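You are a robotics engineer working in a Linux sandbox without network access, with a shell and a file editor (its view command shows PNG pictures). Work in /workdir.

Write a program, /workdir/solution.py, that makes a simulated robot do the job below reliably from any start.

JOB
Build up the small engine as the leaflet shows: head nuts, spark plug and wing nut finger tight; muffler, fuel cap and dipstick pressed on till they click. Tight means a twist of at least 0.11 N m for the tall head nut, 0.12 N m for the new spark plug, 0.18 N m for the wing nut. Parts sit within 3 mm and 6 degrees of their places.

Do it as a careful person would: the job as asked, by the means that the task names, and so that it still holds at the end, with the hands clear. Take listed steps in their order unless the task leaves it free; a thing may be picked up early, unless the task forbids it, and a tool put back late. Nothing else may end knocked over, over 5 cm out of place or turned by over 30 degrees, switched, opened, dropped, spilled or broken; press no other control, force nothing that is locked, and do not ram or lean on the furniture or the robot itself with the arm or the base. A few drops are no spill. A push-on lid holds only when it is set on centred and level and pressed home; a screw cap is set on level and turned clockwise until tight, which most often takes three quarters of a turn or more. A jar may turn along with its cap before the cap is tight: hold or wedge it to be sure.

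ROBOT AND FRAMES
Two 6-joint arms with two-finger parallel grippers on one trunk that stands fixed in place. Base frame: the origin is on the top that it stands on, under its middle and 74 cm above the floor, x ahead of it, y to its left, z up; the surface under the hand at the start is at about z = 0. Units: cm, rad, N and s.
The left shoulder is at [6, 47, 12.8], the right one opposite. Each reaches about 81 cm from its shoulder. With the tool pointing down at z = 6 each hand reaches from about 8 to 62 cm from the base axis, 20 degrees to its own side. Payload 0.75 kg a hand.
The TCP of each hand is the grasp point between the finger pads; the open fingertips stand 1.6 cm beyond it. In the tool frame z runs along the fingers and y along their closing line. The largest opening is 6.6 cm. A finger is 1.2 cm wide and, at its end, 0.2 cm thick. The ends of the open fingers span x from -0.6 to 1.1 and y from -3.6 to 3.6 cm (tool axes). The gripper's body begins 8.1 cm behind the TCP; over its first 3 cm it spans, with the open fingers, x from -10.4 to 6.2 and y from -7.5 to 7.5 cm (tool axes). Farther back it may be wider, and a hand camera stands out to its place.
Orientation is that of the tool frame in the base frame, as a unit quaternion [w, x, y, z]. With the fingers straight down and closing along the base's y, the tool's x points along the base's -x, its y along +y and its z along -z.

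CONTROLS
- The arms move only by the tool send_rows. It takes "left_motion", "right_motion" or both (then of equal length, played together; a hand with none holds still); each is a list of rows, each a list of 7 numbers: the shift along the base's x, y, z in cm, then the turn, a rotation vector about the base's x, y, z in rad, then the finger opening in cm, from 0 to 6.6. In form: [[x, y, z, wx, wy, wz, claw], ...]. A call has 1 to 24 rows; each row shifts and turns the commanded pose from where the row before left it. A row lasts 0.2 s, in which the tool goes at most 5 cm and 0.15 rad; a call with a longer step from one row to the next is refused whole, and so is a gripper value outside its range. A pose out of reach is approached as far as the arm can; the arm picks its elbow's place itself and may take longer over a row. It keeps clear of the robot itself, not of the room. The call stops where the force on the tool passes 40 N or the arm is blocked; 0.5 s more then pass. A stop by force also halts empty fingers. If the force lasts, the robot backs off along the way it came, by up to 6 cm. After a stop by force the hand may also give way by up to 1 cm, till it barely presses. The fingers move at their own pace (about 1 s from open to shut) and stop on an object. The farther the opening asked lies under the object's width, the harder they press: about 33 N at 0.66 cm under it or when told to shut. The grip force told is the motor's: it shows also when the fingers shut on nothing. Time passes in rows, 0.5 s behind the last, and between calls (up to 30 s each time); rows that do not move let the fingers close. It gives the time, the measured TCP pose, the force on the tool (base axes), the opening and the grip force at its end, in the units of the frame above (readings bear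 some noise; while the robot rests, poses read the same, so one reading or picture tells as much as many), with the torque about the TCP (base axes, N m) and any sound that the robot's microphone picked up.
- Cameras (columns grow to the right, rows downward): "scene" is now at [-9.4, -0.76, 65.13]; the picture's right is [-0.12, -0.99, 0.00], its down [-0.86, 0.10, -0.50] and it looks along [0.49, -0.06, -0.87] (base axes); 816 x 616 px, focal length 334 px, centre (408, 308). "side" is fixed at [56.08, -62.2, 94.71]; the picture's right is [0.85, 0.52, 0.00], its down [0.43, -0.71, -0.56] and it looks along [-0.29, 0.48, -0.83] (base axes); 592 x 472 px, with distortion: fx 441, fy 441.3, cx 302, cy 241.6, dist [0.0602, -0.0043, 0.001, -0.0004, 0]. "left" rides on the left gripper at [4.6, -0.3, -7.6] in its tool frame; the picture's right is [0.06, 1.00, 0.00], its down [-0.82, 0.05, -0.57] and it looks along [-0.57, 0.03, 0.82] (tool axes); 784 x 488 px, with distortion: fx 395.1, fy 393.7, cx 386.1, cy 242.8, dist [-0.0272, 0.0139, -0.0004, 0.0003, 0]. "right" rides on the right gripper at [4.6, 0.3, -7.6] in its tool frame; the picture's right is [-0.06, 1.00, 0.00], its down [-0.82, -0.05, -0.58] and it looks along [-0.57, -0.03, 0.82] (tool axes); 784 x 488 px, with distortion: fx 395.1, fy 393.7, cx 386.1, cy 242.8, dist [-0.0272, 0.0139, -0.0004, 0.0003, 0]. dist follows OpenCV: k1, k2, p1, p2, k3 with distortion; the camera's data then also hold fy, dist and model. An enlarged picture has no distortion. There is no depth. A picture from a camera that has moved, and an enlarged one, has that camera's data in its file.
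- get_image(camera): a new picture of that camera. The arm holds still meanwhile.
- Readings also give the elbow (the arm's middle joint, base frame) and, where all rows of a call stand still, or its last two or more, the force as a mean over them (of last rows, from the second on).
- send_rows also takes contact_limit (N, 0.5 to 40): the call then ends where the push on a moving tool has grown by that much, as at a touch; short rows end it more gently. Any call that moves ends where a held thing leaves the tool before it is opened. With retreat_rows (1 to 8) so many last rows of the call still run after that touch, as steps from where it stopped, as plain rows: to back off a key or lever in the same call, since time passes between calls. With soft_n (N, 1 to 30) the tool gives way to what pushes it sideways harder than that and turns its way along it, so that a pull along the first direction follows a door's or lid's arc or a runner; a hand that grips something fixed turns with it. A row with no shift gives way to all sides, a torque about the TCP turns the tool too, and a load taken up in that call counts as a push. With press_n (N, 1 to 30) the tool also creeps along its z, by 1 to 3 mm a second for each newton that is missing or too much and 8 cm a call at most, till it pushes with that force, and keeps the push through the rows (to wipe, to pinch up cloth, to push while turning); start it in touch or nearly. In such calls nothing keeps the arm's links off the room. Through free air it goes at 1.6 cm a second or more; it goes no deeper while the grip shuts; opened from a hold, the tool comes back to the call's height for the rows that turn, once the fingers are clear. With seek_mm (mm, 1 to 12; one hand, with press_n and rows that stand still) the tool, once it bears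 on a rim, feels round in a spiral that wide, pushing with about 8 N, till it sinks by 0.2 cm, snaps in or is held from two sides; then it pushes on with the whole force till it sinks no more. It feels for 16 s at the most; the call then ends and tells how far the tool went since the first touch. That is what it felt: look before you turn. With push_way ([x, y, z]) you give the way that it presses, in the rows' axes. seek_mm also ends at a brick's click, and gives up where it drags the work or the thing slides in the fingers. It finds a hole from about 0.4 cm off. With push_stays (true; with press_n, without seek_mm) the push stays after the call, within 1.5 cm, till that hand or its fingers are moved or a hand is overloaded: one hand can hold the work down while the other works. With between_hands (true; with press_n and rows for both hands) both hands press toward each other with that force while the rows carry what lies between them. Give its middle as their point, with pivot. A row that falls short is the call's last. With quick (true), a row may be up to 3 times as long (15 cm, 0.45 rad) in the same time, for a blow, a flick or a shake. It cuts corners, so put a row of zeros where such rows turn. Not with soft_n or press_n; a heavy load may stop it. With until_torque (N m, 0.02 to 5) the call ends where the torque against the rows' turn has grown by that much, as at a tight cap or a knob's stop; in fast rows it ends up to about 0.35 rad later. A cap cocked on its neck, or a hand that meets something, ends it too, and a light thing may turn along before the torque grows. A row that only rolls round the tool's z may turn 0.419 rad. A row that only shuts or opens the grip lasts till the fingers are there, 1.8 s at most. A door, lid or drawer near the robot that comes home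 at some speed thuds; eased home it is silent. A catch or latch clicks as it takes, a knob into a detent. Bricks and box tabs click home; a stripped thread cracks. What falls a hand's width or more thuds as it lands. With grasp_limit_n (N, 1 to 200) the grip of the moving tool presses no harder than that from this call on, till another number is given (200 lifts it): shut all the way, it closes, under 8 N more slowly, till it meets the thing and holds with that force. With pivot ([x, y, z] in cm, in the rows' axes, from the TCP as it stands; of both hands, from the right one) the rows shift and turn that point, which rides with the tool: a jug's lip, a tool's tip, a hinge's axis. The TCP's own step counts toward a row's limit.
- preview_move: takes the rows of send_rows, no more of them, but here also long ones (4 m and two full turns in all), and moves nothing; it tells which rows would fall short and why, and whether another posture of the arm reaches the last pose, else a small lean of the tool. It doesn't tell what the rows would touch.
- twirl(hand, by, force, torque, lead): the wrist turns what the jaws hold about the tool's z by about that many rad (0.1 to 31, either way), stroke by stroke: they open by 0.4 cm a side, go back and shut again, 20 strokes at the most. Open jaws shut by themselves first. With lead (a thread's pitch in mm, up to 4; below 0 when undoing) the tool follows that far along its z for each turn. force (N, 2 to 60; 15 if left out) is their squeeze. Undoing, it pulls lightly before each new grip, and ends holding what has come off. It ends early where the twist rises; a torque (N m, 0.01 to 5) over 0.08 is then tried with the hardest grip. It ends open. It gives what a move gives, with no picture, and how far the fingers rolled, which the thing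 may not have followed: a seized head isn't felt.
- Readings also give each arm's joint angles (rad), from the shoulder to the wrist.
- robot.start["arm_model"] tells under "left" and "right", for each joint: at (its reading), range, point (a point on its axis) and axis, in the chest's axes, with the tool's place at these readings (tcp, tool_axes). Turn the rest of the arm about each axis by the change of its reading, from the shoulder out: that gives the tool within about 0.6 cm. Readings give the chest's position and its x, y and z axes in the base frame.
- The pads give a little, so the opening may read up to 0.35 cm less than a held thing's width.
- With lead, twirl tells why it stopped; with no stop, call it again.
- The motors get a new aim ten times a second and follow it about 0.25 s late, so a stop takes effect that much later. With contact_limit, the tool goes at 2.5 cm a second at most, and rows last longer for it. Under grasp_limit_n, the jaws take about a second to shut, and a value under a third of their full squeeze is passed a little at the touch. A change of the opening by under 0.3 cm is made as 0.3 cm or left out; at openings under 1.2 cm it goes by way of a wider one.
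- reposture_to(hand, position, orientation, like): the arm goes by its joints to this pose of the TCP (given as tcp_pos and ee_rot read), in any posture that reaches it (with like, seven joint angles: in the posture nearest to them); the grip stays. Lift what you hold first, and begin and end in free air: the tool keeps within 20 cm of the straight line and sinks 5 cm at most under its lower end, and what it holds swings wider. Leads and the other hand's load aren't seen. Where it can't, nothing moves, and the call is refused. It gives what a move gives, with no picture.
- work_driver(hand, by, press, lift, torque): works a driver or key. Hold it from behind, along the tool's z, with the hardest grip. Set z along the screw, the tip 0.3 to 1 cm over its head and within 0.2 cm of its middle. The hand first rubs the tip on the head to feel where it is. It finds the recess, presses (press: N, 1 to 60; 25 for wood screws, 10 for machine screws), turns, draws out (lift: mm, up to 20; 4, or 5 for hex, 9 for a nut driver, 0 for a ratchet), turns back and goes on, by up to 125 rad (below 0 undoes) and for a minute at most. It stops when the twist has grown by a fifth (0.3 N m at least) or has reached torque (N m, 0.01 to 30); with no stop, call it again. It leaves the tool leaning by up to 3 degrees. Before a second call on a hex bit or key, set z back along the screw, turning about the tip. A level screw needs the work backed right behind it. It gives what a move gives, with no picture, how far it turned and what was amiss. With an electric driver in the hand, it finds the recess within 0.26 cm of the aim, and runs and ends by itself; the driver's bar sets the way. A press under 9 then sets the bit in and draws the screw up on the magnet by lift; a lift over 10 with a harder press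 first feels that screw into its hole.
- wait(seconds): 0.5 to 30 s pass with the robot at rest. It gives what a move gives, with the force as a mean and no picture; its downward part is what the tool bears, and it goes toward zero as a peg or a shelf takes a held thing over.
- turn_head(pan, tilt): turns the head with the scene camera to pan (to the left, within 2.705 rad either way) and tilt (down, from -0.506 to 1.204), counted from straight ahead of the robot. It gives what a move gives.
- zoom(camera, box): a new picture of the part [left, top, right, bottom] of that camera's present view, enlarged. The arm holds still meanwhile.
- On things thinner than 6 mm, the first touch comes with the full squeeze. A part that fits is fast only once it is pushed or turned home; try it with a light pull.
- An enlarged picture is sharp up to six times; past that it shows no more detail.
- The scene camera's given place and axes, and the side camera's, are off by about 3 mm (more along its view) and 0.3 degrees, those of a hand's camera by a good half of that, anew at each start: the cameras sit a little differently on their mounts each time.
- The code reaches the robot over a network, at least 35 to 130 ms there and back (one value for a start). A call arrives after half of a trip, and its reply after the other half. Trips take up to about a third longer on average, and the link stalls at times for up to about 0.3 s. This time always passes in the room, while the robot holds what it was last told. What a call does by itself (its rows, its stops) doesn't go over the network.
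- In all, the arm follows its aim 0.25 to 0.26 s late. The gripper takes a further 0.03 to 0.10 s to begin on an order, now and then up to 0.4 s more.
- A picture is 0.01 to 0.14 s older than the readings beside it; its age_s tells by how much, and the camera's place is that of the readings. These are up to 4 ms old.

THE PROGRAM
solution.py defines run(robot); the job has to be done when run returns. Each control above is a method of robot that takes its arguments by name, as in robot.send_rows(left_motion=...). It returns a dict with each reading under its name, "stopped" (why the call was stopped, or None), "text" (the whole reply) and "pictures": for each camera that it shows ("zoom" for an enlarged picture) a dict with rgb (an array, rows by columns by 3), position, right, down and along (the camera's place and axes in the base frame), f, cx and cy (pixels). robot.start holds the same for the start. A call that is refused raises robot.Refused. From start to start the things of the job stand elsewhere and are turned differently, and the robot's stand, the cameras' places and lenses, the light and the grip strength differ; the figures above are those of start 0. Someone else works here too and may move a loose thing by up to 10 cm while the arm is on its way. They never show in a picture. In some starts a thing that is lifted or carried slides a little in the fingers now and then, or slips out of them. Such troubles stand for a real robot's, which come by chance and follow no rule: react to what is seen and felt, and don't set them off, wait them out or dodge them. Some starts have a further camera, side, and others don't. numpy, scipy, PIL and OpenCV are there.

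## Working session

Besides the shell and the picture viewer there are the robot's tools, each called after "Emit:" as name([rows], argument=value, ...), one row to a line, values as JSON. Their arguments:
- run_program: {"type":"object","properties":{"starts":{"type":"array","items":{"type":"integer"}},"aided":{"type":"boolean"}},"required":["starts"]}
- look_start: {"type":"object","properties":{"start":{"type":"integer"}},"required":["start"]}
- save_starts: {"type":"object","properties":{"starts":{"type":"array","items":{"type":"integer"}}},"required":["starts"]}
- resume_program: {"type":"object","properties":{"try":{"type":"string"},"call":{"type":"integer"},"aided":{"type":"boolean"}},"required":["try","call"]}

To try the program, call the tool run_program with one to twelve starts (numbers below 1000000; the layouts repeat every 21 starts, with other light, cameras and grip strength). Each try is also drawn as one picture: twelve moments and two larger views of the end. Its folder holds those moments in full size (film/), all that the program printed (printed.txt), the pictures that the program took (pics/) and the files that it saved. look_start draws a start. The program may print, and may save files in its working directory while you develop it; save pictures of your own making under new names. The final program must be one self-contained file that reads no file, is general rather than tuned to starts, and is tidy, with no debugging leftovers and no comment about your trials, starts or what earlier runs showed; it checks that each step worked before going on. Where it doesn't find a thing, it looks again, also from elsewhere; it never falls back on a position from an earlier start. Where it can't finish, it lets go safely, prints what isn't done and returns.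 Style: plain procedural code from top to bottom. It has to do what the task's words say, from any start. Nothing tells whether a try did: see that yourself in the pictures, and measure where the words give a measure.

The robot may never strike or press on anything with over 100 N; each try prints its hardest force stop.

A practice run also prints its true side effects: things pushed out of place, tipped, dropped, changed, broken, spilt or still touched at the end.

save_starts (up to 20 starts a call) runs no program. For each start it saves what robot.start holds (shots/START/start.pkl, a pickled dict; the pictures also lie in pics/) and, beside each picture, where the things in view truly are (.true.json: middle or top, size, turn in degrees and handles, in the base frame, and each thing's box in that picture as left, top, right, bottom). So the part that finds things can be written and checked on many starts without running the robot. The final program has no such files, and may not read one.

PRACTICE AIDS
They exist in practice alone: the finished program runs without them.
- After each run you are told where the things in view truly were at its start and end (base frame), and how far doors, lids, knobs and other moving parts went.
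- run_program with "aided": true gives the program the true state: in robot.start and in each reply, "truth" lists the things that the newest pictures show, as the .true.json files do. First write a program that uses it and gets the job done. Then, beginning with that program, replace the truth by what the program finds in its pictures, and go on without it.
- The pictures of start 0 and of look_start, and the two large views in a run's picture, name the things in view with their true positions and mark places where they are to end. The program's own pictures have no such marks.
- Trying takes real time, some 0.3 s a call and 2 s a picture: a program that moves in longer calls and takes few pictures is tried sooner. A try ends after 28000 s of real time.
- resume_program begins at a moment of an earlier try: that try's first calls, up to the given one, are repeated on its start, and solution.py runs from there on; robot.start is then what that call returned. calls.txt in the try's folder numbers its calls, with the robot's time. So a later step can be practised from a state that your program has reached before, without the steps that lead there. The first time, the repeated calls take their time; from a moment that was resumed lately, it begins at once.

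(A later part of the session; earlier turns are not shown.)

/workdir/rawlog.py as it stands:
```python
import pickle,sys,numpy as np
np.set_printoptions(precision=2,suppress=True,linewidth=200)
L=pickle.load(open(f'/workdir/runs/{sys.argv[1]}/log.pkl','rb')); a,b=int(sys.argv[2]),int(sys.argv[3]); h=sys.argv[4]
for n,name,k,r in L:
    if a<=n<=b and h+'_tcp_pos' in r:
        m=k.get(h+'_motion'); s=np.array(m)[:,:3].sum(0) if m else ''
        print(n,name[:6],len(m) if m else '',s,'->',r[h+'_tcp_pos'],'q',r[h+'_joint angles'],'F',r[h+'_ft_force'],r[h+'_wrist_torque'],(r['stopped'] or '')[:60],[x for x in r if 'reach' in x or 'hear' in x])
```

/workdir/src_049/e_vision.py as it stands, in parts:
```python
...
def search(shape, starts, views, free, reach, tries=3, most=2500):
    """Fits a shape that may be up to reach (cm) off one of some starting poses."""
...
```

Emit:
run_program(starts=[116,117,118,119,120,121,122,123,124,125])

```text
start 116: the program ran to its end; ended at 1939 s after 1371 calls; force stops 0; side effects: none; picture: runs/050_start116/film.png
truly, at the start (base frame, cm): intake valve middle [38.9, -31.4, 0.7], turned 2.0 degrees; exhaust valve middle [34.4, -24.1, 0.7], turned -89.0 degrees; dowel sleeve middle [43.2, 13.5, 0.7], turned -15.0 degrees; dowel sleeve middle [56.3, 39.4, 0.7], turned -121.0 degrees; copper head gasket middle [42.2, 32.8, 1.3], turned -114.0 degrees; cylinder head middle [27.4, 27.7, 1.5], turned -163.0 degrees; air cleaner pan middle [20.1, -34.7, 0.7], turned -83.0 degrees; pleated element middle [15.9, 5.2, 1.8], turned -32.0 degrees; air cleaner lid middle [34.8, -46.1, 0.6], turned 153.0 degrees; tank strainer middle [40.0, 50.3, 1.6], turned 62.0 degrees; tall head nut middle [39.6,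 -11.2, 0.9], turned 139.0 degrees; tall head nut middle [11.5, -5.5, 0.9], turned 160.0 degrees; tall head nut middle [26.2, -20.7, 0.9], turned 83.0 degrees; tall head nut middle [18.7, -7.2, 0.9], turned 162.0 degrees; new spark plug middle [45.4, -28.6, 6.4], turned -99.0 degrees; wing nut middle [33.9, -10.1, 0.7], turned 104.0 degrees
truly, at the end (base frame, cm): intake valve middle [30.4, -0.1, 12.5], turned -42.0 degrees; exhaust valve middle [33.6, -0.1, 12.5], turned 130.0 degrees; dowel sleeve middle [35.6, -1.5, 16.0], turned 45.0 degrees; dowel sleeve middle [29.0, 6.5, 16.0], turned -165.0 degrees; copper head gasket middle [31.9, 2.4, 16.1], turned -90.0 degrees; cylinder head middle [32.0, 2.4, 17.6], turned -90.0 degrees; air cleaner pan middle [29.1, -8.0, 15.7], turned -53.0 degrees; pleated element middle [29.0, -7.9, 17.1], turned -122.0 degrees; air cleaner lid middle [29.0, -8.0, 18.6], turned -162.0 degrees; tank strainer middle [33.1, 13.7, 14.3], turned 18.0 degrees; tall head nut middle [28.4, -1.5, 19.6], turned -99.0 degrees; tall head nut middle [35.0, 6.5, 19.6], turned 26.0 degrees; tall head nut middle [35.6, -1.5, 19.6], turned -64.0 degrees; tall head nut middle [29.0, 6.5, 19.6], turned -171.0 degrees; new spark plug middle [31.9, 1.2, 21.6], turned 133.0 degrees; wing nut middle [29.0, -8.0, 20.2], turned -131.0 degrees

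start 117: the program ran to its end; ended at 1696 s after 1310 calls; force stops 0; side effects: none; picture: runs/050_start117/film.png
truly, at the start (base frame, cm): intake valve middle [21.0, -22.6, 0.7], turned 64.0 degrees; exhaust valve middle [42.2, 8.1, 0.7], turned -21.0 degrees; dowel sleeve middle [40.8, 1.3, 0.7], turned -46.0 degrees; dowel sleeve middle [4.3, 33.9, 0.7], turned -112.0 degrees; copper head gasket middle [49.9, 20.0, 1.3], turned -101.0 degrees; cylinder head middle [22.0, 27.8, 1.5], turned 64.0 degrees; air cleaner pan middle [5.9, -13.7, 0.7], turned 75.0 degrees; pleated element middle [25.1, -32.1, 1.8], turned -109.0 degrees; air cleaner lid middle [8.4, -28.2, 0.6], turned 54.0 degrees; tank strainer middle [46.5, 44.7, 1.6], turned 127.0 degrees; tall head nut middle [39.9, -7.3, 0.9], turned -114.0 degrees; tall head nut middle [32.6, -29.2, 0.9], turned -65.0 degrees; tall head nut middle [35.7, -47.7, 0.9], turned -126.0 degrees; tall head nut middle [19.5, -39.4, 0.9], turned 97.0 degrees; new spark plug middle [41.2, -28.0, 6.4], turned -92.0 degrees; wing nut middle [16.1, -5.4, 0.8], turned -26.0 degrees
truly, at the end (base frame, cm): intake valve middle [25.4, -0.1, 12.5], turned -90.0 degrees; exhaust valve middle [28.6, -0.1, 12.5], turned 87.0 degrees; dowel sleeve middle [24.0, 6.5, 16.0], turned -16.0 degrees; dowel sleeve middle [30.6, -1.5, 16.0], turned 58.0 degrees; copper head gasket middle [27.0, 2.5, 16.1], turned -90.0 degrees; cylinder head middle [27.0, 2.5, 17.6], turned -90.0 degrees; air cleaner pan middle [24.0, -8.0, 15.7], turned 43.0 degrees; pleated element middle [23.9, -8.1, 17.1], turned -94.0 degrees; air cleaner lid middle [24.0, -8.0, 18.6], turned 54.0 degrees; tank strainer middle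 [28.2, 13.7, 14.3], turned 67.0 degrees; tall head nut middle [30.6, -1.5, 19.6], turned -64.0 degrees; tall head nut middle [23.4, -1.5, 19.6], turned 176.0 degrees; tall head nut middle [24.0, 6.5, 19.6], turned -143.0 degrees; tall head nut middle [30.0, 6.5, 19.6], turned -58.0 degrees; new spark plug middle [27.0, 1.3, 21.6], turned 9.0 degrees; wing nut middle [24.0, -8.0, 20.2], turned -95.0 degrees
trouble: the head nut does not get tight
trouble: the pan is not where it was

start 118: the program ran to its end; ended at 2021 s after 1455 calls; force stops 0; side effects: none; picture: runs/050_start118/film.png
truly, at the start (base frame, cm): intake valve middle [29.5, -38.0, 0.7], turned -165.0 degrees; exhaust valve middle [40.8, -20.6, 0.6], turned -166.0 degrees; dowel sleeve middle [40.4, 30.3, 0.7], turned -18.0 degrees; dowel sleeve middle [21.5, 23.2, 0.7], turned -163.0 degrees; copper head gasket middle [52.9, 28.7, 1.3], turned -102.0 degrees; cylinder head middle [31.9, 26.2, 1.5], turned -172.0 degrees; air cleaner pan middle [48.0, 10.3, 0.7], turned 113.0 degrees; pleated element middle [9.9, -7.1, 1.8], turned 104.0 degrees; air cleaner lid middle [38.6, -44.5, 0.6], turned -42.0 degrees; tank strainer middle [10.0, 26.2, 1.6], turned 76.0 degrees; tall head nut middle [32.9, -14.4, 0.9], turned -150.0 degrees; tall head nut middle [18.7, -5.1, 0.9], turned -127.0 degrees; tall head nut middle [22.1, -43.1, 0.9], turned 116.0 degrees; tall head nut middle [24.2, -27.7, 0.9], turned -27.0 degrees; new spark plug middle [45.8, -21.4, 6.4], turned -93.0 degrees; wing nut middle [30.6, -22.2, 0.8], turned 131.0 degrees
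truly, at the end (base frame, cm): intake valve middle [30.4, -0.1, 12.5], turned -80.0 degrees; exhaust valve middle [33.6, -0.1, 12.5], turned 87.0 degrees; dowel sleeve middle [35.6, -1.5, 16.0], turned 117.0 degrees; copper head gasket middle [32.0, 2.6, 16.1], turned -90.0 degrees; cylinder head middle [32.0, 2.5, 17.6], turned -90.0 degrees; air cleaner pan middle [29.0, -8.0, 15.7], turned 134.0 degrees; pleated element middle [29.0, -7.9, 17.1], turned 73.0 degrees; air cleaner lid middle [29.1, -8.0, 18.6], turned 63.0 degrees; tank strainer middle [33.3, 13.7, 14.3], turned 130.0 degrees; tall head nut middle [35.0, 6.5, 19.6], turned -96.0 degrees; tall head nut middle [35.6, -1.5, 19.6], turned -46.0 degrees; tall head nut middle [28.4, -1.5, 19.6], turned -163.0 degrees; tall head nut middle [29.0, 6.5, 19.6], turned -99.0 degrees; new spark plug middle [32.0, 1.3, 21.6], turned 68.0 degrees; wing nut middle [29.0, -8.0, 20.2], turned -116.0 degrees; muffler middle [38.6, -6.3, 16.6], turned 107.0 degrees
trouble: the arm was held up
trouble: the arm was held up

start 119: the program ran to its end; ended at 2042 s after 1464 calls; force stops 0; side effects: none; picture: runs/050_start119/film.png
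truly, at the start (base frame, cm): intake valve middle [20.5, -31.7, 0.7], turned 91.0 degrees; exhaust valve middle [13.8, -4.4, 0.7], turned -55.0 degrees; dowel sleeve middle [55.3, 27.1, 0.7], turned 144.0 degrees; dowel sleeve middle [39.4, 25.1, 0.7], turned -20.0 degrees; copper head gasket middle [52.2, 16.3, 1.3], turned -94.0 degrees; cylinder head middle [25.9, 25.7, 1.5], turned 94.0 degrees; air cleaner pan middle [6.8, -21.1, 0.7], turned -134.0 degrees; pleated element middle [27.0, -44.6, 1.8], turned 128.0 degrees; air cleaner lid middle [36.9, -46.8, 0.6], turned 57.0 degrees; tank strainer middle [45.3, 27.7, 1.6], turned 5.0 degrees; tall head nut middle [13.3, 14.1, 0.9], turned 112.0 degrees; tall head nut middle [20.5, 7.1, 0.9], turned -96.0 degrees; tall head nut middle [49.2, -4.2, 0.9], turned 41.0 degrees; tall head nut middle [33.9, -31.0, 0.9], turned -55.0 degrees; new spark plug middle [44.0, -25.6, 6.4], turned -75.0 degrees; wing nut middle [22.2, -7.3, 0.7], turned -18.0 degrees
truly, at the end (base frame, cm): intake valve middle [30.4, -0.1, 12.5], turned -90.0 degrees; exhaust valve middle [33.6, -0.1, 12.5], turned 159.0 degrees; dowel sleeve middle [29.0, 6.5, 16.0], turned 101.0 degrees; dowel sleeve middle [35.6, -1.5, 16.0], turned 56.0 degrees; copper head gasket middle [32.0, 2.4, 16.1], turned -89.0 degrees; cylinder head middle [32.0, 2.5, 17.6], turned -90.0 degrees; air cleaner pan middle [29.0, -8.1, 15.7], turned -149.0 degrees; pleated element middle [29.0, -8.0, 17.1], turned -174.0 degrees; air cleaner lid middle [29.0, -7.9, 18.6], turned 71.0 degrees; tank strainer middle [33.1, 13.6, 14.3], turned -10.0 degrees; tall head nut middle [35.6, -1.5, 19.6], turned 43.0 degrees; tall head nut middle [35.0, 6.5, 19.6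], turned -148.0 degrees; tall head nut middle [28.4, -1.5, 19.6], turned -94.0 degrees; tall head nut middle [29.0, 6.5, 19.6], turned -82.0 degrees; new spark plug middle [32.0, 1.3, 21.6], turned 135.0 degrees; wing nut middle [29.0, -8.0, 20.2], turned -112.0 degrees
trouble: the dowel sleeve is not where it was

start 120: the program ran to its end; ended at 1802 s after 1312 calls; force stops 0; side effects: none; picture: runs/050_start120/film.png
truly, at the start (base frame, cm): intake valve middle [29.5, -28.2, 0.7], turned -82.0 degrees; exhaust valve middle [34.3, -20.9, 0.7], turned -7.0 degrees; dowel sleeve middle [42.1, 20.8, 0.7], turned -22.0 degrees; dowel sleeve middle [19.4, 9.4, 0.7], turned 46.0 degrees; copper head gasket middle [51.2, 21.5, 1.3], turned -118.0 degrees; cylinder head middle [20.6, 28.3, 1.5], turned 12.0 degrees; air cleaner pan middle [46.6, 6.5, 0.7], turned -78.0 degrees; pleated element middle [15.8, -12.3, 1.8], turned 150.0 degrees; air cleaner lid middle [37.8, -50.6, 0.6], turned 93.0 degrees; tank strainer middle [13.9, 7.2, 1.6], turned 152.0 degrees; tall head nut middle [49.2, 0.1, 0.9], turned -25.0 degrees; tall head nut middle [17.3, -5.1, 0.9], turned -58.0 degrees; tall head nut middle [35.6, -41.1, 0.9], turned 53.0 degrees; tall head nut middle [10.7, -23.5, 0.9], turned 85.0 degrees; new spark plug middle [44.7, -31.9, 6.4], turned -90.0 degrees; wing nut middle [26.5, -22.3, 0.8], turned -34.0 degrees
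truly, at the end (base frame, cm): intake valve middle [30.4, -5.1, 12.5], turned -116.0 degrees; exhaust valve middle [33.6, -5.1, 12.5], turned 89.0 degrees; dowel sleeve middle [35.6, -6.5, 16.0], turned -176.0 degrees; copper head gasket middle [32.0, -2.6, 16.1], turned -90.0 degrees; cylinder head middle [32.0, -2.5, 17.6], turned -90.0 degrees; air cleaner pan middle [29.1, -13.0, 15.7], turned -109.0 degrees; pleated element middle [29.1, -13.0, 17.1], turned 149.0 degrees; air cleaner lid middle [29.0, -13.0, 18.6], turned 92.0 degrees; tank strainer middle [33.3, 8.6, 14.3], turned 150.0 degrees; tall head nut middle [35.0, 1.5, 19.6], turned -86.0 degrees; tall head nut middle [28.4, -6.5, 19.6], turned 137.0 degrees; tall head nut middle [35.6, -6.5, 19.6], turned -68.0 degrees; tall head nut middle [29.0, 1.5, 19.6], turned 146.0 degrees; new spark plug middle [32.0, -3.7, 21.6], turned -112.0 degrees; wing nut middle [29.0, -13.0, 20.2], turned -118.0 degrees; muffler middle [38.6, -11.3, 16.6], turned -27.0 degrees
trouble: the head nut is not where it was
trouble: the fingers do not get down to the head nut

start 121: the program ran to its end; ended at 1980 s after 1407 calls; force stops 0; side effects: none; picture: runs/050_start121/film.png
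truly, at the start (base frame, cm): intake valve middle [46.1, 10.3, 0.7], turned 93.0 degrees; exhaust valve middle [52.9, 4.1, 0.7], turned 133.0 degrees; dowel sleeve middle [46.4, 4.9, 0.7], turned 146.0 degrees; dowel sleeve middle [28.9, 37.5, 0.7], turned 28.0 degrees; copper head gasket middle [45.4, 28.1, 1.3], turned -118.0 degrees; cylinder head middle [30.7, 26.2, 1.5], turned -115.0 degrees; air cleaner pan middle [5.0, -17.5, 0.7], turned -29.0 degrees; pleated element middle [12.3, 8.7, 1.8], turned -67.0 degrees; air cleaner lid middle [17.6, -37.0, 0.6], turned 10.0 degrees; tank strainer middle [8.1, 26.8, 1.6], turned -83.0 degrees; tall head nut middle [22.7, -28.8, 0.9], turned -87.0 degrees; tall head nut middle [21.5, -17.2, 0.9], turned -157.0 degrees; tall head nut middle [9.1, -7.2, 0.9], turned 149.0 degrees; tall head nut middle [8.0, 1.3, 0.9], turned 159.0 degrees; new spark plug middle [45.7, -27.1, 6.4], turned -84.0 degrees; wing nut middle [34.5, -27.1, 0.8], turned 140.0 degrees
truly, at the end (base frame, cm): intake valve middle [30.4, -0.1, 12.5], turned -63.0 degrees; dowel sleeve middle [29.0, 6.5, 16.0], turned -14.0 degrees; copper head gasket middle [32.0, 2.4, 16.1], turned -90.0 degrees; cylinder head middle [31.9, 2.5, 17.6], turned -90.0 degrees; air cleaner pan middle [29.1, -8.0, 15.7], turned -44.0 degrees; pleated element middle [29.0, -7.9, 17.1], turned -82.0 degrees; air cleaner lid middle [28.9, -8.0, 18.6], turned 54.0 degrees; tank strainer middle [33.3, 13.8, 14.3], turned -37.0 degrees; tall head nut middle [29.0, 6.5, 19.6], turned -97.0 degrees; tall head nut middle [35.6, -1.5, 19.6], turned -53.0 degrees; tall head nut middle [35.0, 6.5, 19.6], turned 27.0 degrees; tall head nut middle [28.4, -1.5, 19.6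], turned 151.0 degrees; new spark plug middle [31.9, 1.3, 21.6], turned 128.0 degrees; wing nut middle [29.0, -8.0, 20.2], turned -139.0 degrees; muffler middle [38.6, -6.3, 16.6], turned -101.0 degrees; fuel cap middle [33.2, 13.7, 15.5], turned -123.0 degrees
trouble: the head is not in the hand
trouble: the arm was held up

start 122: the program ran to its end; ended at 2007 s after 1410 calls; force stops 0; side effects: none; picture: runs/050_start122/film.png
truly, at the start (base frame, cm): intake valve middle [41.7, -12.0, 0.7], turned -95.0 degrees; exhaust valve middle [35.8, -26.4, 0.7], turned -110.0 degrees; dowel sleeve middle [17.7, 35.3, 0.7], turned -100.0 degrees; dowel sleeve middle [34.7, 29.5, 0.7], turned -61.0 degrees; copper head gasket middle [46.4, 27.2, 1.3], turned -116.0 degrees; cylinder head middle [49.7, 10.3, 1.5], turned -119.0 degrees; air cleaner pan middle [25.8, -41.8, 0.7], turned 97.0 degrees; pleated element middle [45.3, -4.2, 1.8], turned -99.0 degrees; air cleaner lid middle [31.8, -19.1, 0.6], turned 87.0 degrees; tank strainer middle [10.6, 32.7, 1.6], turned -147.0 degrees; tall head nut middle [51.6, -2.3, 0.9], turned -18.0 degrees; tall head nut middle [43.5, -41.2, 0.9], turned 127.0 degrees; tall head nut middle [27.7, -25.5, 0.9], turned 34.0 degrees; tall head nut middle [20.8, -11.7, 0.9], turned 1.0 degrees; new spark plug middle [45.4, -29.0, 6.4], turned -96.0 degrees; wing nut middle [23.4, -20.3, 0.8], turned 114.0 degrees
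truly, at the end (base frame, cm): intake valve middle [30.4, -0.1, 12.5], turned -37.0 degrees; exhaust valve middle [33.6, -0.1, 12.5], turned 80.0 degrees; dowel sleeve middle [35.6, -1.5, 16.0], turned 107.0 degrees; dowel sleeve middle [29.0, 6.5, 16.0], turned -91.0 degrees; copper head gasket middle [32.0, 2.5, 16.1], turned -90.0 degrees; cylinder head middle [32.1, 2.4, 17.6], turned -90.0 degrees; air cleaner pan middle [28.9, -8.1, 15.7], turned 156.0 degrees; pleated element middle [29.0, -8.1, 17.1], turned -159.0 degrees; air cleaner lid middle [29.1, -8.0, 18.6], turned 111.0 degrees; tank strainer middle [33.3, 13.7, 14.3], turned -135.0 degrees; tall head nut middle [35.0, 6.5, 19.6], turned -173.0 degrees; tall head nut middle [29.0, 6.5, 19.6], turned -106.0 degrees; tall head nut middle [28.4, -1.5, 19.6], turned -99.0 degrees; tall head nut middle [35.6, -1.5, 19.6], turned -97.0 degrees; new spark plug middle [32.1, 1.2, 21.6], turned -87.0 degrees; wing nut middle [29.0, -8.0, 20.2], turned -125.0 degrees
trouble: the head nut is not where it was

start 123: the program ran to its end; ended at 1724 s after 1249 calls; force stops 0; side effects: none; picture: runs/050_start123/film.png
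truly, at the start (base frame, cm): intake valve middle [38.4, -45.1, 0.7], turned 172.0 degrees; exhaust valve middle [26.7, -15.4, 0.7], turned -20.0 degrees; dowel sleeve middle [52.7, 36.3, 0.7], turned 9.0 degrees; dowel sleeve middle [6.7, 31.7, 0.7], turned -83.0 degrees; copper head gasket middle [48.9, 26.5, 1.3], turned -120.0 degrees; cylinder head middle [12.0, 14.2, 1.5], turned -65.0 degrees; air cleaner pan middle [17.3, 0.7, 0.7], turned -64.0 degrees; pleated element middle [10.3, -19.8, 1.8], turned -86.0 degrees; air cleaner lid middle [26.4, -36.7, 0.6], turned 104.0 degrees; tank strainer middle [13.0, 31.1, 1.6], turned 111.0 degrees; tall head nut middle [32.2, -43.6, 0.9], turned -180.0 degrees; tall head nut middle [33.0, -22.9, 0.9], turned 65.0 degrees; tall head nut middle [13.2, -10.0, 0.9], turned 31.0 degrees; tall head nut middle [18.5, -6.6, 0.9], turned 7.0 degrees; new spark plug middle [43.5, -30.5, 6.4], turned -85.0 degrees; wing nut middle [5.5, -35.0, 0.8], turned 141.0 degrees
truly, at the end (base frame, cm): intake valve middle [30.4, -0.1, 12.5], turned -126.0 degrees; dowel sleeve middle [29.0, 6.5, 16.0], turned -37.0 degrees; dowel sleeve middle [35.6, -1.5, 16.0], turned -164.0 degrees; copper head gasket middle [32.0, 2.6, 16.1], turned -89.0 degrees; cylinder head middle [32.0, 2.5, 17.6], turned -89.0 degrees; air cleaner pan middle [29.0, -8.0, 15.7], turned -49.0 degrees; pleated element middle [29.0, -8.1, 17.1], turned -102.0 degrees; air cleaner lid middle [29.1, -8.0, 18.6], turned 149.0 degrees; tank strainer middle [33.2, 13.6, 14.3], turned 153.0 degrees; tall head nut middle [35.6, -1.5, 19.6], turned -60.0 degrees; tall head nut middle [28.4, -1.5, 19.6], turned 129.0 degrees; tall head nut middle [29.0, 6.5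, 19.6], turned 171.0 degrees; tall head nut middle [35.0, 6.5, 19.6], turned 33.0 degrees; new spark plug middle [32.1, 1.3, 21.6], turned 157.0 degrees; wing nut middle [29.0, -8.0, 20.2], turned -30.0 degrees; muffler middle [38.6, -6.3, 16.6], turned 103.0 degrees
trouble: the strainer is not where it was

start 124: the program ran to its end; ended at 1862 s after 1325 calls; force stops 0; side effects: none; picture: runs/050_start124/film.png
truly, at the start (base frame, cm): intake valve middle [37.0, -36.8, 0.7], turned 136.0 degrees; exhaust valve middle [43.7, 15.6, 0.7], turned -35.0 degrees; dowel sleeve middle [13.9, 19.4, 0.7], turned -62.0 degrees; copper head gasket middle [33.3, 35.4, 1.3], turned -85.0 degrees; cylinder head middle [43.8, 50.3, 1.5], turned 113.0 degrees; air cleaner pan middle [26.7, -23.6, 0.7], turned 78.0 degrees; pleated element middle [0.5, -10.1, 1.8], turned -36.0 degrees; air cleaner lid middle [39.4, -4.2, 0.6], turned -138.0 degrees; tank strainer middle [31.7, 49.8, 1.6], turned -89.0 degrees; tall head nut middle [14.5, 2.4, 0.9], turned -165.0 degrees; tall head nut middle [11.4, 7.4, 0.9], turned -149.0 degrees; tall head nut middle [32.5, -5.9, 0.9], turned 37.0 degrees; tall head nut middle [31.6, -33.8, 0.9], turned -102.0 degrees; new spark plug middle [39.0, -22.9, 6.4], turned -90.0 degrees; wing nut middle [10.3, -4.1, 0.8], turned -53.0 degrees; muffler middle [48.0, 32.1, 2.1], turned -86.0 degrees
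truly, at the end (base frame, cm): intake valve middle [25.4, 4.9, 12.5], turned -94.0 degrees; dowel sleeve middle [24.0, 11.5, 16.0], turned 59.0 degrees; copper head gasket middle [26.9, 7.5, 16.1], turned -90.0 degrees; cylinder head middle [27.0, 7.4, 17.6], turned -90.0 degrees; air cleaner pan middle [24.0, -2.9, 15.7], turned 108.0 degrees; pleated element middle [24.0, -3.0, 17.1], turned -21.0 degrees; air cleaner lid middle [24.1, -3.0, 18.6], turned -108.0 degrees; tank strainer middle [28.1, 18.6, 14.3], turned -122.0 degrees; tall head nut middle [24.0, 11.5, 19.6], turned 133.0 degrees; tall head nut middle [30.6, 3.5, 19.6], turned -46.0 degrees; tall head nut middle [30.0, 11.5, 19.6], turned -43.0 degrees; tall head nut middle [23.4, 3.5, 19.6], turned -148.0 degrees; new spark plug middle [27.0, 6.2, 21.6], turned 108.0 degrees; wing nut middle [24.0, -3.0, 20.2], turned -131.0 degrees; muffler middle [33.6, -1.3, 16.6], turned 45.0 degrees; fuel cap middle [28.2, 18.7, 15.5], turned -162.0 degrees
trouble: the arm was held up

start 125: the program ran to its end; ended at 1878 s after 1441 calls; force stops 0; side effects: none; picture: runs/050_start125/film.png
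truly, at the start (base frame, cm): intake valve middle [41.1, 0.0, 0.7], turned -16.0 degrees; exhaust valve middle [27.8, -31.9, 0.7], turned 25.0 degrees; dowel sleeve middle [15.5, -7.1, 0.7], turned -6.0 degrees; dowel sleeve middle [19.7, 26.2, 0.7], turned -144.0 degrees; copper head gasket middle [43.2, 24.1, 1.3], turned -51.0 degrees; cylinder head middle [53.1, 9.5, 1.5], turned 86.0 degrees; air cleaner pan middle [27.9, -44.5, 0.7], turned -36.0 degrees; pleated element middle [6.5, -10.1, 1.8], turned -173.0 degrees; air cleaner lid middle [26.3, -20.3, 0.6], turned -134.0 degrees; tank strainer middle [33.7, 39.6, 1.6], turned 86.0 degrees; tall head nut middle [35.2, -29.2, 0.9], turned 153.0 degrees; tall head nut middle [22.5, -28.1, 0.9], turned 77.0 degrees; tall head nut middle [34.0, -20.4, 0.9], turned -35.0 degrees; tall head nut middle [16.4, -28.2, 0.9], turned 65.0 degrees; new spark plug middle [42.2, -25.2, 6.4], turned -91.0 degrees; wing nut middle [36.4, -45.4, 0.8], turned 141.0 degrees
truly, at the end (base frame, cm): intake valve middle [25.4, -5.1, 12.5], turned -52.0 degrees; exhaust valve middle [28.6, -5.1, 12.5], turned 18.0 degrees; dowel sleeve middle [30.6, -6.5, 16.0], turned 61.0 degrees; dowel sleeve middle [24.0, 1.5, 16.0], turned -138.0 degrees; copper head gasket middle [27.0, -2.5, 16.1], turned -90.0 degrees; cylinder head middle [27.0, -2.5, 17.7], turned -89.0 degrees; air cleaner pan middle [24.0, -13.0, 15.7], turned 38.0 degrees; pleated element middle [24.0, -12.9, 17.1], turned 172.0 degrees; air cleaner lid middle [24.0, -12.9, 18.6], turned 16.0 degrees; tank strainer middle [28.2, 8.8, 14.3], turned 41.0 degrees; tall head nut middle [24.0, 1.5, 19.6], turned -24.0 degrees; tall head nut middle [23.4, -6.5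, 19.6], turned 64.0 degrees; tall head nut middle [30.0, 1.5, 19.6], turned -59.0 degrees; tall head nut middle [30.6, -6.5, 19.6], turned -24.0 degrees; new spark plug middle [27.0, -3.7, 21.6], turned -102.0 degrees; wing nut middle [24.0, -13.0, 20.2], turned -120.0 degrees
trouble: the arm was held up
trouble: the arm was held up
trouble: the arm was held up
```

```bash
cd /workdir && ./odd 050
```

```text
== start116 done 19 snaps 6
== start117 done 19 snaps 6
[561|720s] TROUBLE the head nut does not get tight ['screw_down:373']
[856|1157s] TROUBLE the pan is not where it was ['bring:279', 'take:165', 'doubt:24']
== start118 done 19 snaps 6
[80|148s]    !  in row 6 (right hand): the held thing left the tool
[81|152s] TROUBLE the arm was held up ['bring:281', 'lower_into:204', 'travel:269']
[732|1073s]    !  in row 5 (right hand): the held thing left the tool
[733|1077s] TROUBLE the arm was held up ['bring:281', 'lower_into:204', 'travel:269']
== start119 done 19 snaps 6
[188|281s] TROUBLE the dowel sleeve is not where it was ['bring:279', 'take:165', 'doubt:24']
== start120 done 19 snaps 6
[520|737s] TROUBLE the head nut is not where it was ['bring:275', 'take:165', 'doubt:24']
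[548|772s] TROUBLE the fingers do not get down to the head nut ['bring:275', 'take:186']
== start121 done 19 snaps 6
[379|499s] TROUBLE the head is not in the hand ['bring:279', 'take:193', '<lambda>:48', 'sight_held:97']
[380|499s]    !  in row 4 (left hand): the held thing left the tool
[381|505s] TROUBLE clear the arm was held up ['set_aside:79', 'put_down:240', 'travel:269']
[1157|1644s]    !  in row 1 (right hand): the held thing left the tool
== start122 done 19 snaps 6
[394|562s] TROUBLE the head nut is not where it was ['bring:279', 'take:165', 'doubt:24']
[1199|1755s]    !  in row 1 (right hand): the held thing left the tool
== start123 done 19 snaps 6
[1047|1484s] TROUBLE the strainer is not where it was ['bring:279', 'take:165', 'doubt:24']
== start124 done 19 snaps 6
[395|523s]    !  in row 1 (right hand): the held thing left the tool
[396|528s] TROUBLE the arm was held up ['bring:281', 'lower_into:204', 'travel:269']
[1086|1593s]    !  in row 1 (right hand): the held thing left the tool
== start125 done 19 snaps 6
[311|388s]    !  in row 6 (left hand): the held thing left the tool
[312|397s] TROUBLE the arm was held up ['bring:277', 'put_down:240', 'travel:269']
[392|500s]    !  in row 15 (left hand): the held thing left the tool
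[393|504s]    ! reposture_to stopped=stopped (left hand): the held thing left the tool
[393|505s] TROUBLE the arm was held up ['bring:281', 'lower_into:204', 'travel:269']
[648|788s]    !  in row 5 (right hand): the held thing left the tool
[649|792s] TROUBLE the arm was held up ['bring:281', 'lower_into:204', 'travel:269']
[1210|1621s]    !  in row 1 (right hand): the held thing left the tool
```

```bash
cd /workdir && W=170 ./lg 050_start117 520 600 | head -70
```

```text
[524|647s] roll 4.27/4.29 twist 0.09 w=1.4 [3.67 -4.03 20.68] 0.8
[527|656s] roll 5.22/5.23 twist 0.16 w=1.4 [3.64 -3.86 20.59] 0.7
[529|665s] roll 5.21/5.24 twist 0.10 w=1.4 [3.63 -3.84 20.59] 0.7
[531|674s] roll 5.21/5.24 twist 0.08 w=1.4 [3.6 -3.82 20.31] 0.8
[535|684s] roll 5.22/5.22 twist 0.09 w=1.4 [3.6 -3.79 19.98] 0.6
[538|692s] roll 5.21/5.22 twist 0.15 w=1.4 [3.62 -3.77 20.21] 0.6
[540|700s] roll 3.31/3.34 twist 0.08 w=1.4 [3.51 -4.15 19.99] 1.2
[555|714s] roll 0.30/0.30 twist 0.19 w=1.4 [3.81 -4.34 19.87] 1.2
[556|715s] roll 0.08/0.08 twist 0.19 w=1.4 [3.78 -4.34 19.88] 1.2
[558|717s] roll 0.29/0.30 twist 0.26 w=1.4 [3.7 -4.39 19.86] 1.4
[559|718s] roll 0.09/0.08 twist 0.27 w=1.42 [3.68 -4.37 19.86] 1.4
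[561|720s] TROUBLE the head nut does not get tight ['screw_down:373']
[563|728s] STEP head nut
[563|728s] plan head nut at [32.1 -28.1 1.1] inf
[566|728s] plan head nut at [19.7 -41. 1.1] inf
[571|736s] seated head nut -0.03 0.67 n 607 at [-0.03 0.03 -0.06] tilt 0.3
[575|741s] seated head nut -0.03 0.54 n 575 at [0.13 0.04 0.02] tilt 0.9
[587|753s] roll 0.27/0.30 twist 0.43 w=1.44 [3.87 -4.25 19.71] 0.7
[592|756s] seated head nut -0.03 0.55 n 599 at [0.06 0.03 0.03] tilt 0.7
[592|756s] truth []
[592|756s] == checkpoint done head nut
[592|756s] STEP head nut
[592|756s] plan head nut at [32.1 -28.1 1.1] inf
[594|756s] plan head nut at [19.7 -41. 1.1] 3.93 right lean 68 [0. 0. 1.9] [1. -0. 2.5 -0.4 1.1 -0.5] [0.8 0.8 0.8 1.2 1.5 -1.6]
[596|756s] plan head nut at [19.7 -41. 1.1] 3.93 right lean 68 [0. 0. 1.9] [1. -0. 2.5 -0.4 1.1 -0.5] [0.8 0.8 0.8 1.2 1.5 -1.6]
[599|766s] part head nut 0.71 n 197 off [-0.01 -0.03 0.03] [-0.5 -0. 0.2]
```

```bash
cd /workdir && for a in "121 1150 1160" "122 1192 1202" "124 1080 1089" "125 1204 1212"; do set -- $a; echo "== $1"; W=150 ./lg 050_start$1 $2 $3 | head -12; done
```

```text
== 121
[1151|1640s] roll 0.15/0.15 twist 0.21 w=1.71 [-2.84 -10.55 20.59] 0.5
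[1152|1641s] roll 0.08/0.08 twist 0.24 w=1.71 [-2.83 -10.55 20.59] 0.5
[1153|1642s] roll 0.08/0.08 twist 0.20 w=1.71 [-2.82 -10.55 20.59] 0.6
[1154|1643s] roll 0.08/0.08 twist 0.22 w=1.71 [-2.81 -10.53 20.59] 0.5
[1155|1643s] roll 0.09/0.08 twist 0.20 w=1.71 [-2.79 -10.54 20.59] 0.6
[1156|1644s] roll 0.07/0.08 twist 0.34 w=1.77 [-2.78 -10.55 20.59] 0.4
[1157|1644s] ! send_rows stopped=stopped in row 1 (right hand): the held thing left the tool; the commanded pose is now the measured one
[1159|1648s] roll 0.14/0.15 twist 0.28 w=1.58 [-2.71 -10.52 20.57] 0.6
[1160|1649s] roll 0.08/0.08 twist 0.45 w=1.43 [-2.71 -10.56 20.58] 0.6
== 122
[1195|1752s] roll 0.15/0.15 twist 0.20 w=1.68 [-2.97 -10.52 20.48] 0.6
[1196|1753s] roll 0.15/0.15 twist 0.22 w=1.69 [-2.97 -10.53 20.47] 0.5
[1197|1754s] roll 0.14/0.15 twist 0.37 w=1.74 [-2.97 -10.57 20.48] 0.5
[1198|1755s] roll 0.08/0.08 twist 0.35 w=1.77 [-2.96 -10.58 20.47] 0.4
[1199|1755s] ! send_rows stopped=stopped in row 1 (right hand): the held thing left the tool; the commanded pose is now the measured one
[1201|1758s] roll 0.13/0.15 twist 0.66 w=1.43 [-2.88 -10.48 20.47] 0.8
== 124
[1086|1593s] ! send_rows stopped=stopped in row 1 (right hand): the held thing left the tool; the commanded pose is now the measured one
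== 125
[1206|1618s] roll 0.15/0.15 twist 0.24 w=1.67 [-2.97 -10.48 20.35] 0.4
[1208|1620s] roll 0.14/0.15 twist 0.36 w=1.75 [-2.94 -10.51 20.35] 0.4
[1210|1621s] ! send_rows stopped=stopped in row 1 (right hand): the held thing left the tool; the commanded pose is now the measured one
[1211|1623s] roll 0.12/0.15 twist 0.21 w=1.39 [-2.91 -10.39 20.37] 0.8
[1212|1624s] roll 0.06/0.08 twist 0.76 w=1.41 [-2.89 -10.4 20.37] 0.9
```

```bash
cd /workdir && grep -oh "heard=[a-z_ ]*" runs/*/log.txt | sort | uniq -c; cat > t_twist.py <<'E'
import glob,re,collections
res=collections.defaultdict(list)
for f in sorted(glob.glob('runs/04[1-9]*/log.txt')+glob.glob('runs/05*/log.txt')):
    step=None; mx=0
    for l in open(f):
        m=re.search(r'STEP (.*)',l)
        if m: step=m.group(1).strip()
        m=re.search(r'roll \S+ twist +(\S+)',l)
        if m: mx=max(mx,float(m.group(1)))
        if 'checkpoint done' in l:
            if mx: res[step].append(mx)
            mx=0
for k,v in res.items(): print(k,len(v),' '.join(f'{x:.2f}' for x in sorted(v)[::1+len(v)//30]),max(v))
E
python3 t_twist.py
```

```text
    263 heard=snap
      7 heard=snap stops so far
     47 heard=thud
wing nut 22 0.38 0.38 0.39 0.40 0.40 0.43 0.44 0.44 0.44 0.45 0.47 0.48 0.50 0.50 0.51 0.53 0.55 0.55 0.55 0.59 0.66 0.76 0.76
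head nut 84 0.30 0.33 0.34 0.34 0.35 0.36 0.37 0.37 0.38 0.39 0.40 0.40 0.40 0.41 0.41 0.43 0.43 0.44 0.44 0.44 0.45 0.45 0.46 0.46 0.47 0.49 0.50 0.51 0.54
spark plug 21 0.31 0.32 0.32 0.33 0.33 0.34 0.35 0.35 0.36 0.37 0.38 0.38 0.39 0.39 0.41 0.47 0.51 0.53 0.57 0.65 0.77 0.77
```

```bash
cd /workdir && for a in "118 70 82" "118 720 734" "124 384 397" "125 298 313" "125 380 394" "125 636 650" "121 366 382"; do set -- $a; echo "== $1"; W=130 ./lg 050_start$1 $2 $3 | grep -v "plan \|revise"| tail -7; done
```

```text
== 118
[72|141s] part intake valve 0.52 n 269 off [-0.49 0.16 -0.26] [0.8 0.2 -0.]
[74|142s] part intake valve 0.53 n 397 off [-0.49 0.12 -0.4] [0.1 0.1 -0.2]
[77|146s] fingers (0,) w=0.46 g=24.2 F=[-0.5, -1.6, 1.0] M=[0.2, 0.03, 0.12]
[79|148s] held intake valve 0.70 (0.70/0.70) n 56 off [0.04 -0.04 0.04] [0.2 -1.7 -0.3] w=0.46
[80|148s] ! send_rows stopped=stopped in row 6 (right hand): the held thing left the tool; the commanded pose is now the measured 
[81|152s] TROUBLE the arm was held up ['bring:281', 'lower_into:204', 'travel:269']
[82|156s] STEP intake valve
== 118
[724|1066s] part head nut 0.68 n 306 off [-0.54 0.1 -0.] [-0. 0.2 1.1]
[727|1068s] part head nut 0.70 n 493 off [-0.57 0.11 -0.04] [0.9 0.6 0.9]
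[729|1072s] fingers (0,) w=1.44 g=24.0 F=[-2.0, -0.5, 1.6] M=[-0.04, 0.15, -0.04]
[731|1073s] held head nut 0.67 (0.62/0.73) n 126 off [0.04 -0.06 -0.] [0.1 -2.3 -0.4] w=1.44
[732|1073s] ! send_rows stopped=stopped in row 5 (right hand): the held thing left the tool; the commanded pose is now the measure
[733|1077s] TROUBLE the arm was held up ['bring:281', 'lower_into:204', 'travel:269']
[734|1082s] STEP head nut
== 124
[389|518s] part head nut 0.68 n 623 off [-0.3 0. -0.06] [0.1 -0.1 0.3]
[392|522s] fingers (0,) w=1.61 g=33.1 F=[-0.6, 1.1, 4.1] M=[-0.12, -0.01, -0.1]
[394|523s] held head nut 0.76 (0.15/0.76) n 93 off [-0.8 0.05 0.44] [0.6 0.9 -0.8] w=1.18
[394|523s] REVISED [1.15 0.33 1.47 0.68 0.57 -0.84]
[395|523s] ! send_rows stopped=stopped in row 1 (right hand): the held thing left the tool; the commanded pose is now the measured
[396|528s] TROUBLE the arm was held up ['bring:281', 'lower_into:204', 'travel:269']
[397|533s] STEP head nut
== 125
[306|385s] fingers (0,) w=4.96 g=3.6 F=[3.7, -4.7, 2.7] M=[0.03, 0.15, -0.04]
[308|387s] fingers (0,) w=4.91 g=32.0 F=[-1.2, -0.9, 2.4] M=[0.06, -0.02, 0.0]
[310|388s] held head 0.70 (0.70/0.70) n 753 off [-0.1 0.08 0.03] [0.5 -0.8 0.] w=4.91
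[311|388s] ! send_rows stopped=stopped in row 6 (left hand): the held thing left the tool; the commanded pose is now the measured 
[312|397s] TROUBLE the arm was held up ['bring:277', 'put_down:240', 'travel:269']
[313|402s] STEP head
== 125
[386|490s] fingers (0,) w=4.96 g=3.5 F=[5.7, -1.2, 0.4] M=[0.17, 0.14, 0.05]
[388|492s] fingers (0,) w=4.91 g=32.1 F=[3.2, -1.0, 0.5] M=[0.22, 0.22, 0.0]
[390|494s] held head 0.75 (0.75/0.75) n 794 off [0.03 0.08 -0.02] [-0.2 -0. -0.] w=4.91
[392|500s] ! send_rows stopped=stopped in row 15 (left hand): the held thing left the tool; the commanded pose is now the measured
[393|504s] ! reposture_to stopped=stopped (left hand): the held thing left the tool; the commanded pose is now the measured one
[393|505s] TROUBLE the arm was held up ['bring:281', 'lower_into:204', 'travel:269']
== 125
[641|782s] part head nut 0.84 n 419 off [-0.09 0.1 -0.06] [-0.6 0.2 0.3]
[643|784s] part head nut 0.80 n 628 off [-0.11 0.07 -0.13] [-0.4 0.1 0.2]
[645|787s] fingers (0,) w=1.62 g=33.1 F=[-1.7, -2.6, 1.1] M=[0.07, 0.03, 0.02]
[647|788s] held head nut 0.89 (0.89/0.88) n 136 off [0.04 0.16 -0.09] [-0. -0.1 -0.2] w=1.62
[648|788s] ! send_rows stopped=stopped in row 5 (right hand): the held thing left the tool; the commanded pose is now the measured
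[649|792s] TROUBLE the arm was held up ['bring:281', 'lower_into:204', 'travel:269']
[650|797s] STEP head nut
== 121
[375|495s] fingers (0,) w=0.31 g=12.5 F=[-2.3, 3.5, 1.2] M=[-0.09, -0.09, -0.14]
[377|498s] fingers (0,) w=0.31 g=12.4 F=[1.6, -0.2, 1.9] M=[0.06, 0.15, 0.06]
[379|499s] held head 0.19 (0.19/0.19) n 398 off [-0. 0.04 0.01] [-0.4 -0.1 1.3] w=0.31
[379|499s] TROUBLE the head is not in the hand ['bring:279', 'take:193', '<lambda>:48', 'sight_held:97']
[380|499s] ! send_rows stopped=stopped in row 4 (left hand): the held thing left the tool; the commanded pose is now the measured 
[381|505s] TROUBLE clear the arm was held up ['set_aside:79', 'put_down:240', 'travel:269']
[382|507s] STEP head
```

```bash
cd /workdir && W=170 ./lg 050_start121 355 410 | head -40; echo; W=170 ./lg 050_start125 298 420 | head -60
```

```text
[362|476s] part head 0.70 n 1676 off [-0.02 0.01 -0.04] [-0.1 0. -0.1]
[371|484s] part head 0.50 n 2429 off [-0.02 0. -0.05] [-0. -0. -0.]
[375|495s] fingers (0,) w=0.31 g=12.5 F=[-2.3, 3.5, 1.2] M=[-0.09, -0.09, -0.14]
[377|498s] fingers (0,) w=0.31 g=12.4 F=[1.6, -0.2, 1.9] M=[0.06, 0.15, 0.06]
[379|499s] held head 0.19 (0.19/0.19) n 398 off [-0. 0.04 0.01] [-0.4 -0.1 1.3] w=0.31
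[379|499s] TROUBLE the head is not in the hand ['bring:279', 'take:193', '<lambda>:48', 'sight_held:97']
[380|499s] ! send_rows stopped=stopped in row 4 (left hand): the held thing left the tool; the commanded pose is now the measured one
[381|505s] TROUBLE clear the arm was held up ['set_aside:79', 'put_down:240', 'travel:269']
[382|507s] STEP head
[396|507s] found with scene missing []
[396|507s] survey: dipstick[47 -32] spark plug[46 -27] head[31 32] element[13 9] muffler[50 42] pan[6 -17] lid[18 -37] fuel cap[40 49] strainer[9 27] head nut[22 -17] hea
[396|507s] == checkpoint survey
[397|507s] plan head at [31.3 31.9 -0.] 0.46 left lean 15 [0. -0.08 2.75] [-0.5 -0.1 2.4 0. 0.6 -0.] [-1.1 0.5 1. 0.2 1.6 -1.1]
[399|530s] part head 0.72 n 880 off [-0.02 -0. -0.04] [0. 0. 0.1]
[406|536s] part head 0.70 n 1691 off [-0.02 0.01 -0.04] [-0. -0. 0.]
[409|540s] part head 0.69 n 2433 off [-0.02 0.01 -0.05] [-0. 0. -0.1]

[306|385s] fingers (0,) w=4.96 g=3.6 F=[3.7, -4.7, 2.7] M=[0.03, 0.15, -0.04]
[308|387s] fingers (0,) w=4.91 g=32.0 F=[-1.2, -0.9, 2.4] M=[0.06, -0.02, 0.0]
[310|388s] held head 0.70 (0.70/0.70) n 753 off [-0.1 0.08 0.03] [0.5 -0.8 0.] w=4.91
[310|388s] revise 0.31 0.02
[311|388s] ! send_rows stopped=stopped in row 6 (left hand): the held thing left the tool; the commanded pose is now the measured one
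[312|397s] TROUBLE the arm was held up ['bring:277', 'put_down:240', 'travel:269']
[313|402s] STEP head
[327|402s] found with scene missing []
[327|402s] survey: dipstick[42 -30] spark plug[42 -25] head[53 11] muffler[21 33] element[6 -10] pan[27 -44] fuel cap[2 33] lid[26 -20] head nut[16 -28] strainer[33 40] h
[327|402s] == checkpoint survey
[327|402s] plan head at [53.1 11.2 -0.] inf
[335|402s] plan head at [53.1 11.2 -0.] 1.20 left lean 10 [0. -0.08 2.75] [-0.7 0.9 0.8 0.1 1.3 -0.7] [-0.3 0.2 2. 0.1 0.8 -0.6]
[337|434s] part head 0.76 n 913 off [0.16 0.03 0.01] [-0.2 -0.4 -0.]
[340|436s] part head 0.69 n 1738 off [0.15 0.06 0.03] [-0.1 -0.3 -0.]
[349|445s] part head 0.68 n 2500 off [0.14 0.07 0.07] [-0.2 -0.3 -0.1]
[358|457s] fingers (0,) w=4.96 g=3.4 F=[4.9, -4.1, -0.6] M=[0.11, 0.18, -0.02]
[360|460s] fingers (0,) w=4.93 g=31.0 F=[-0.7, 0.6, -2.2] M=[-0.29, -0.11, -0.05]
[362|461s] held head 0.76 (0.76/0.75) n 720 off [0.11 0.07 0.02] [0.1 -0.2 0.5] w=4.93
[362|461s] revise 0.26 0.01
[366|469s] fingers (5.31,) w=5.32 g=0.2 F=[6.1, -1.5, -2.8] M=[0.01, 0.15, 0.01]
[367|471s] plan head at [43. 37.5 0.] 0.93 left lean 30 [0. -0.08 2.75] [-0.1 0.6 1.5 -0.2 1.6 -0.4] [-1.4 0.6 0.9 0.5 1.5 1.8]
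[369|473s] part head 0.80 n 864 off [0.26 -0.03 0.06] [-0.2 -0. -0.1]
[375|478s] part head 0.78 n 1690 off [0.27 -0.03 0.03] [-0.1 -0.2 -0.]
[377|480s] part head 0.76 n 2518 off [0.26 -0.03 0.04] [-0.1 -0.1 -0.]
[386|490s] fingers (0,) w=4.96 g=3.5 F=[5.7, -1.2, 0.4] M=[0.17, 0.14, 0.05]
[388|492s] fingers (0,) w=4.91 g=32.1 F=[3.2, -1.0, 0.5] M=[0.22, 0.22, 0.0]
[390|494s] held head 0.75 (0.75/0.75) n 794 off [0.03 0.08 -0.02] [-0.2 -0. -0.] w=4.91
[390|494s] revise 0.14 0.01
[392|500s] ! send_rows stopped=stopped in row 15 (left hand): the held thing left the tool; the commanded pose is now the measured one
[393|504s] ! reposture_to stopped=stopped (left hand): the held thing left the tool; the commanded pose is now the measured one
[393|505s] TROUBLE the arm was held up ['bring:281', 'lower_into:204', 'travel:269']
[395|512s] STEP head
```

```bash
cd /workdir && python3 rawlog.py 050_start125 388 394 left | cut -c1-220; ls runs/050_start125/ov | awk -F_ '$1>=385 && $1<=420' | head -30;  ls runs/050_start121/ov | awk -F_ '$1>=360 && $1<=400' | head -30
```

```text
388 send_r 3 [ 0.24  0.29 -0.2 ] -> [43.99, 37.64, 3.45] q [0.171, 0.569, 0.0, 1.477, 0.138, 1.559, 0.349] F [3.2, -1.0, 0.5] [0.22, 0.22, 0.0]  []
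389 send_r 3 [ 0.23 -0.03  1.85] -> [43.86, 37.66, 4.15] q [0.171, 0.562, 0.0, 1.466, 0.138, 1.588, 0.353] F [0.0, -0.2, -11.5] [-0.1, -0.24, -0.04]  []
391 send_r 24 [ -7.07 -25.3   16.28] -> [37.32, 12.28, 19.88] q [0.97, 0.45, 0.0, 1.07, -0.321, 1.721, -1.089] F [1.8, -2.0, -8.6] [-0.1, 0.01, 0.11]  []
392 send_r 15 [-11.1  -15.31   3.49] -> [26.08, -3.4, 24.49] q [1.391, 0.616, 0.0, 0.707, -0.571, 1.684, -1.894] F [0.3, 2.0, -1.2] [-0.02, 0.04, -0.05] stopped in row 15 (left hand): the held thing left the tool; []
393 repost   -> [26.08, -3.4, 24.49] q [1.391, 0.616, 0.0, 0.707, -0.571, 1.684, -1.894] F [0.1, 2.3, -0.6] [-0.08, 0.07, -0.02] stopped (left hand): the held thing left the tool; the comma []
394 send_r 24 [ 0.07 48.33  6.58] -> [26.53, 45.01, 32.05] q [0.227, -0.524, 0.0, 1.756, -0.138, 1.805, -0.332] F [5.0, -1.8, 5.7] [0.06, -0.12, -0.06]  []
0390_93_held_head_0.75.jpg
0362_91_see_head_0.70.jpg
0371_92_see_head_0.50.jpg
0379_93_held_head_0.19.jpg
0399_94_see_head_0.72.jpg
```

```bash
cd /workdir && SKIP="^    \|^  File\|settle" W=170 ./lg 050_start125 395 480 | head -40; ls runs/050_start125/pics | awk -F_ '$1>=388 && $1<=430' | tr '\n' ' '; grep -n "thud" runs/050_start125/log.txt | head -3; sed -n '390,394p' runs/050_start125/calls.txt | cut -c1-200
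```

```text
[395|512s] STEP head
[426|512s] found with scene missing ['head']
[433|546s] blob left [28. -29.] 49 None
[440|546s] found with left missing ['head']
[450|556s] found with right missing ['head']
[460|562s] blob right [46. -53.] 38 None
[460|562s] found with right missing ['head']
[466|568s] blob right [57. -56.] 221 None
[466|568s] found with right missing ['head']
[478|576s] blob left [22. -59.] 35 None
400_left.json 400_left.png 407_left.json 407_left.png 414_left.json 414_left.png 416_left.json 416_left.png 429_left.json 429_left.png 390 493.6 s get_image
391 499.6 s send_rows
392 504.0 s send_rows
393 504.6 s reposture_to
394 510.1 s send_rows
```

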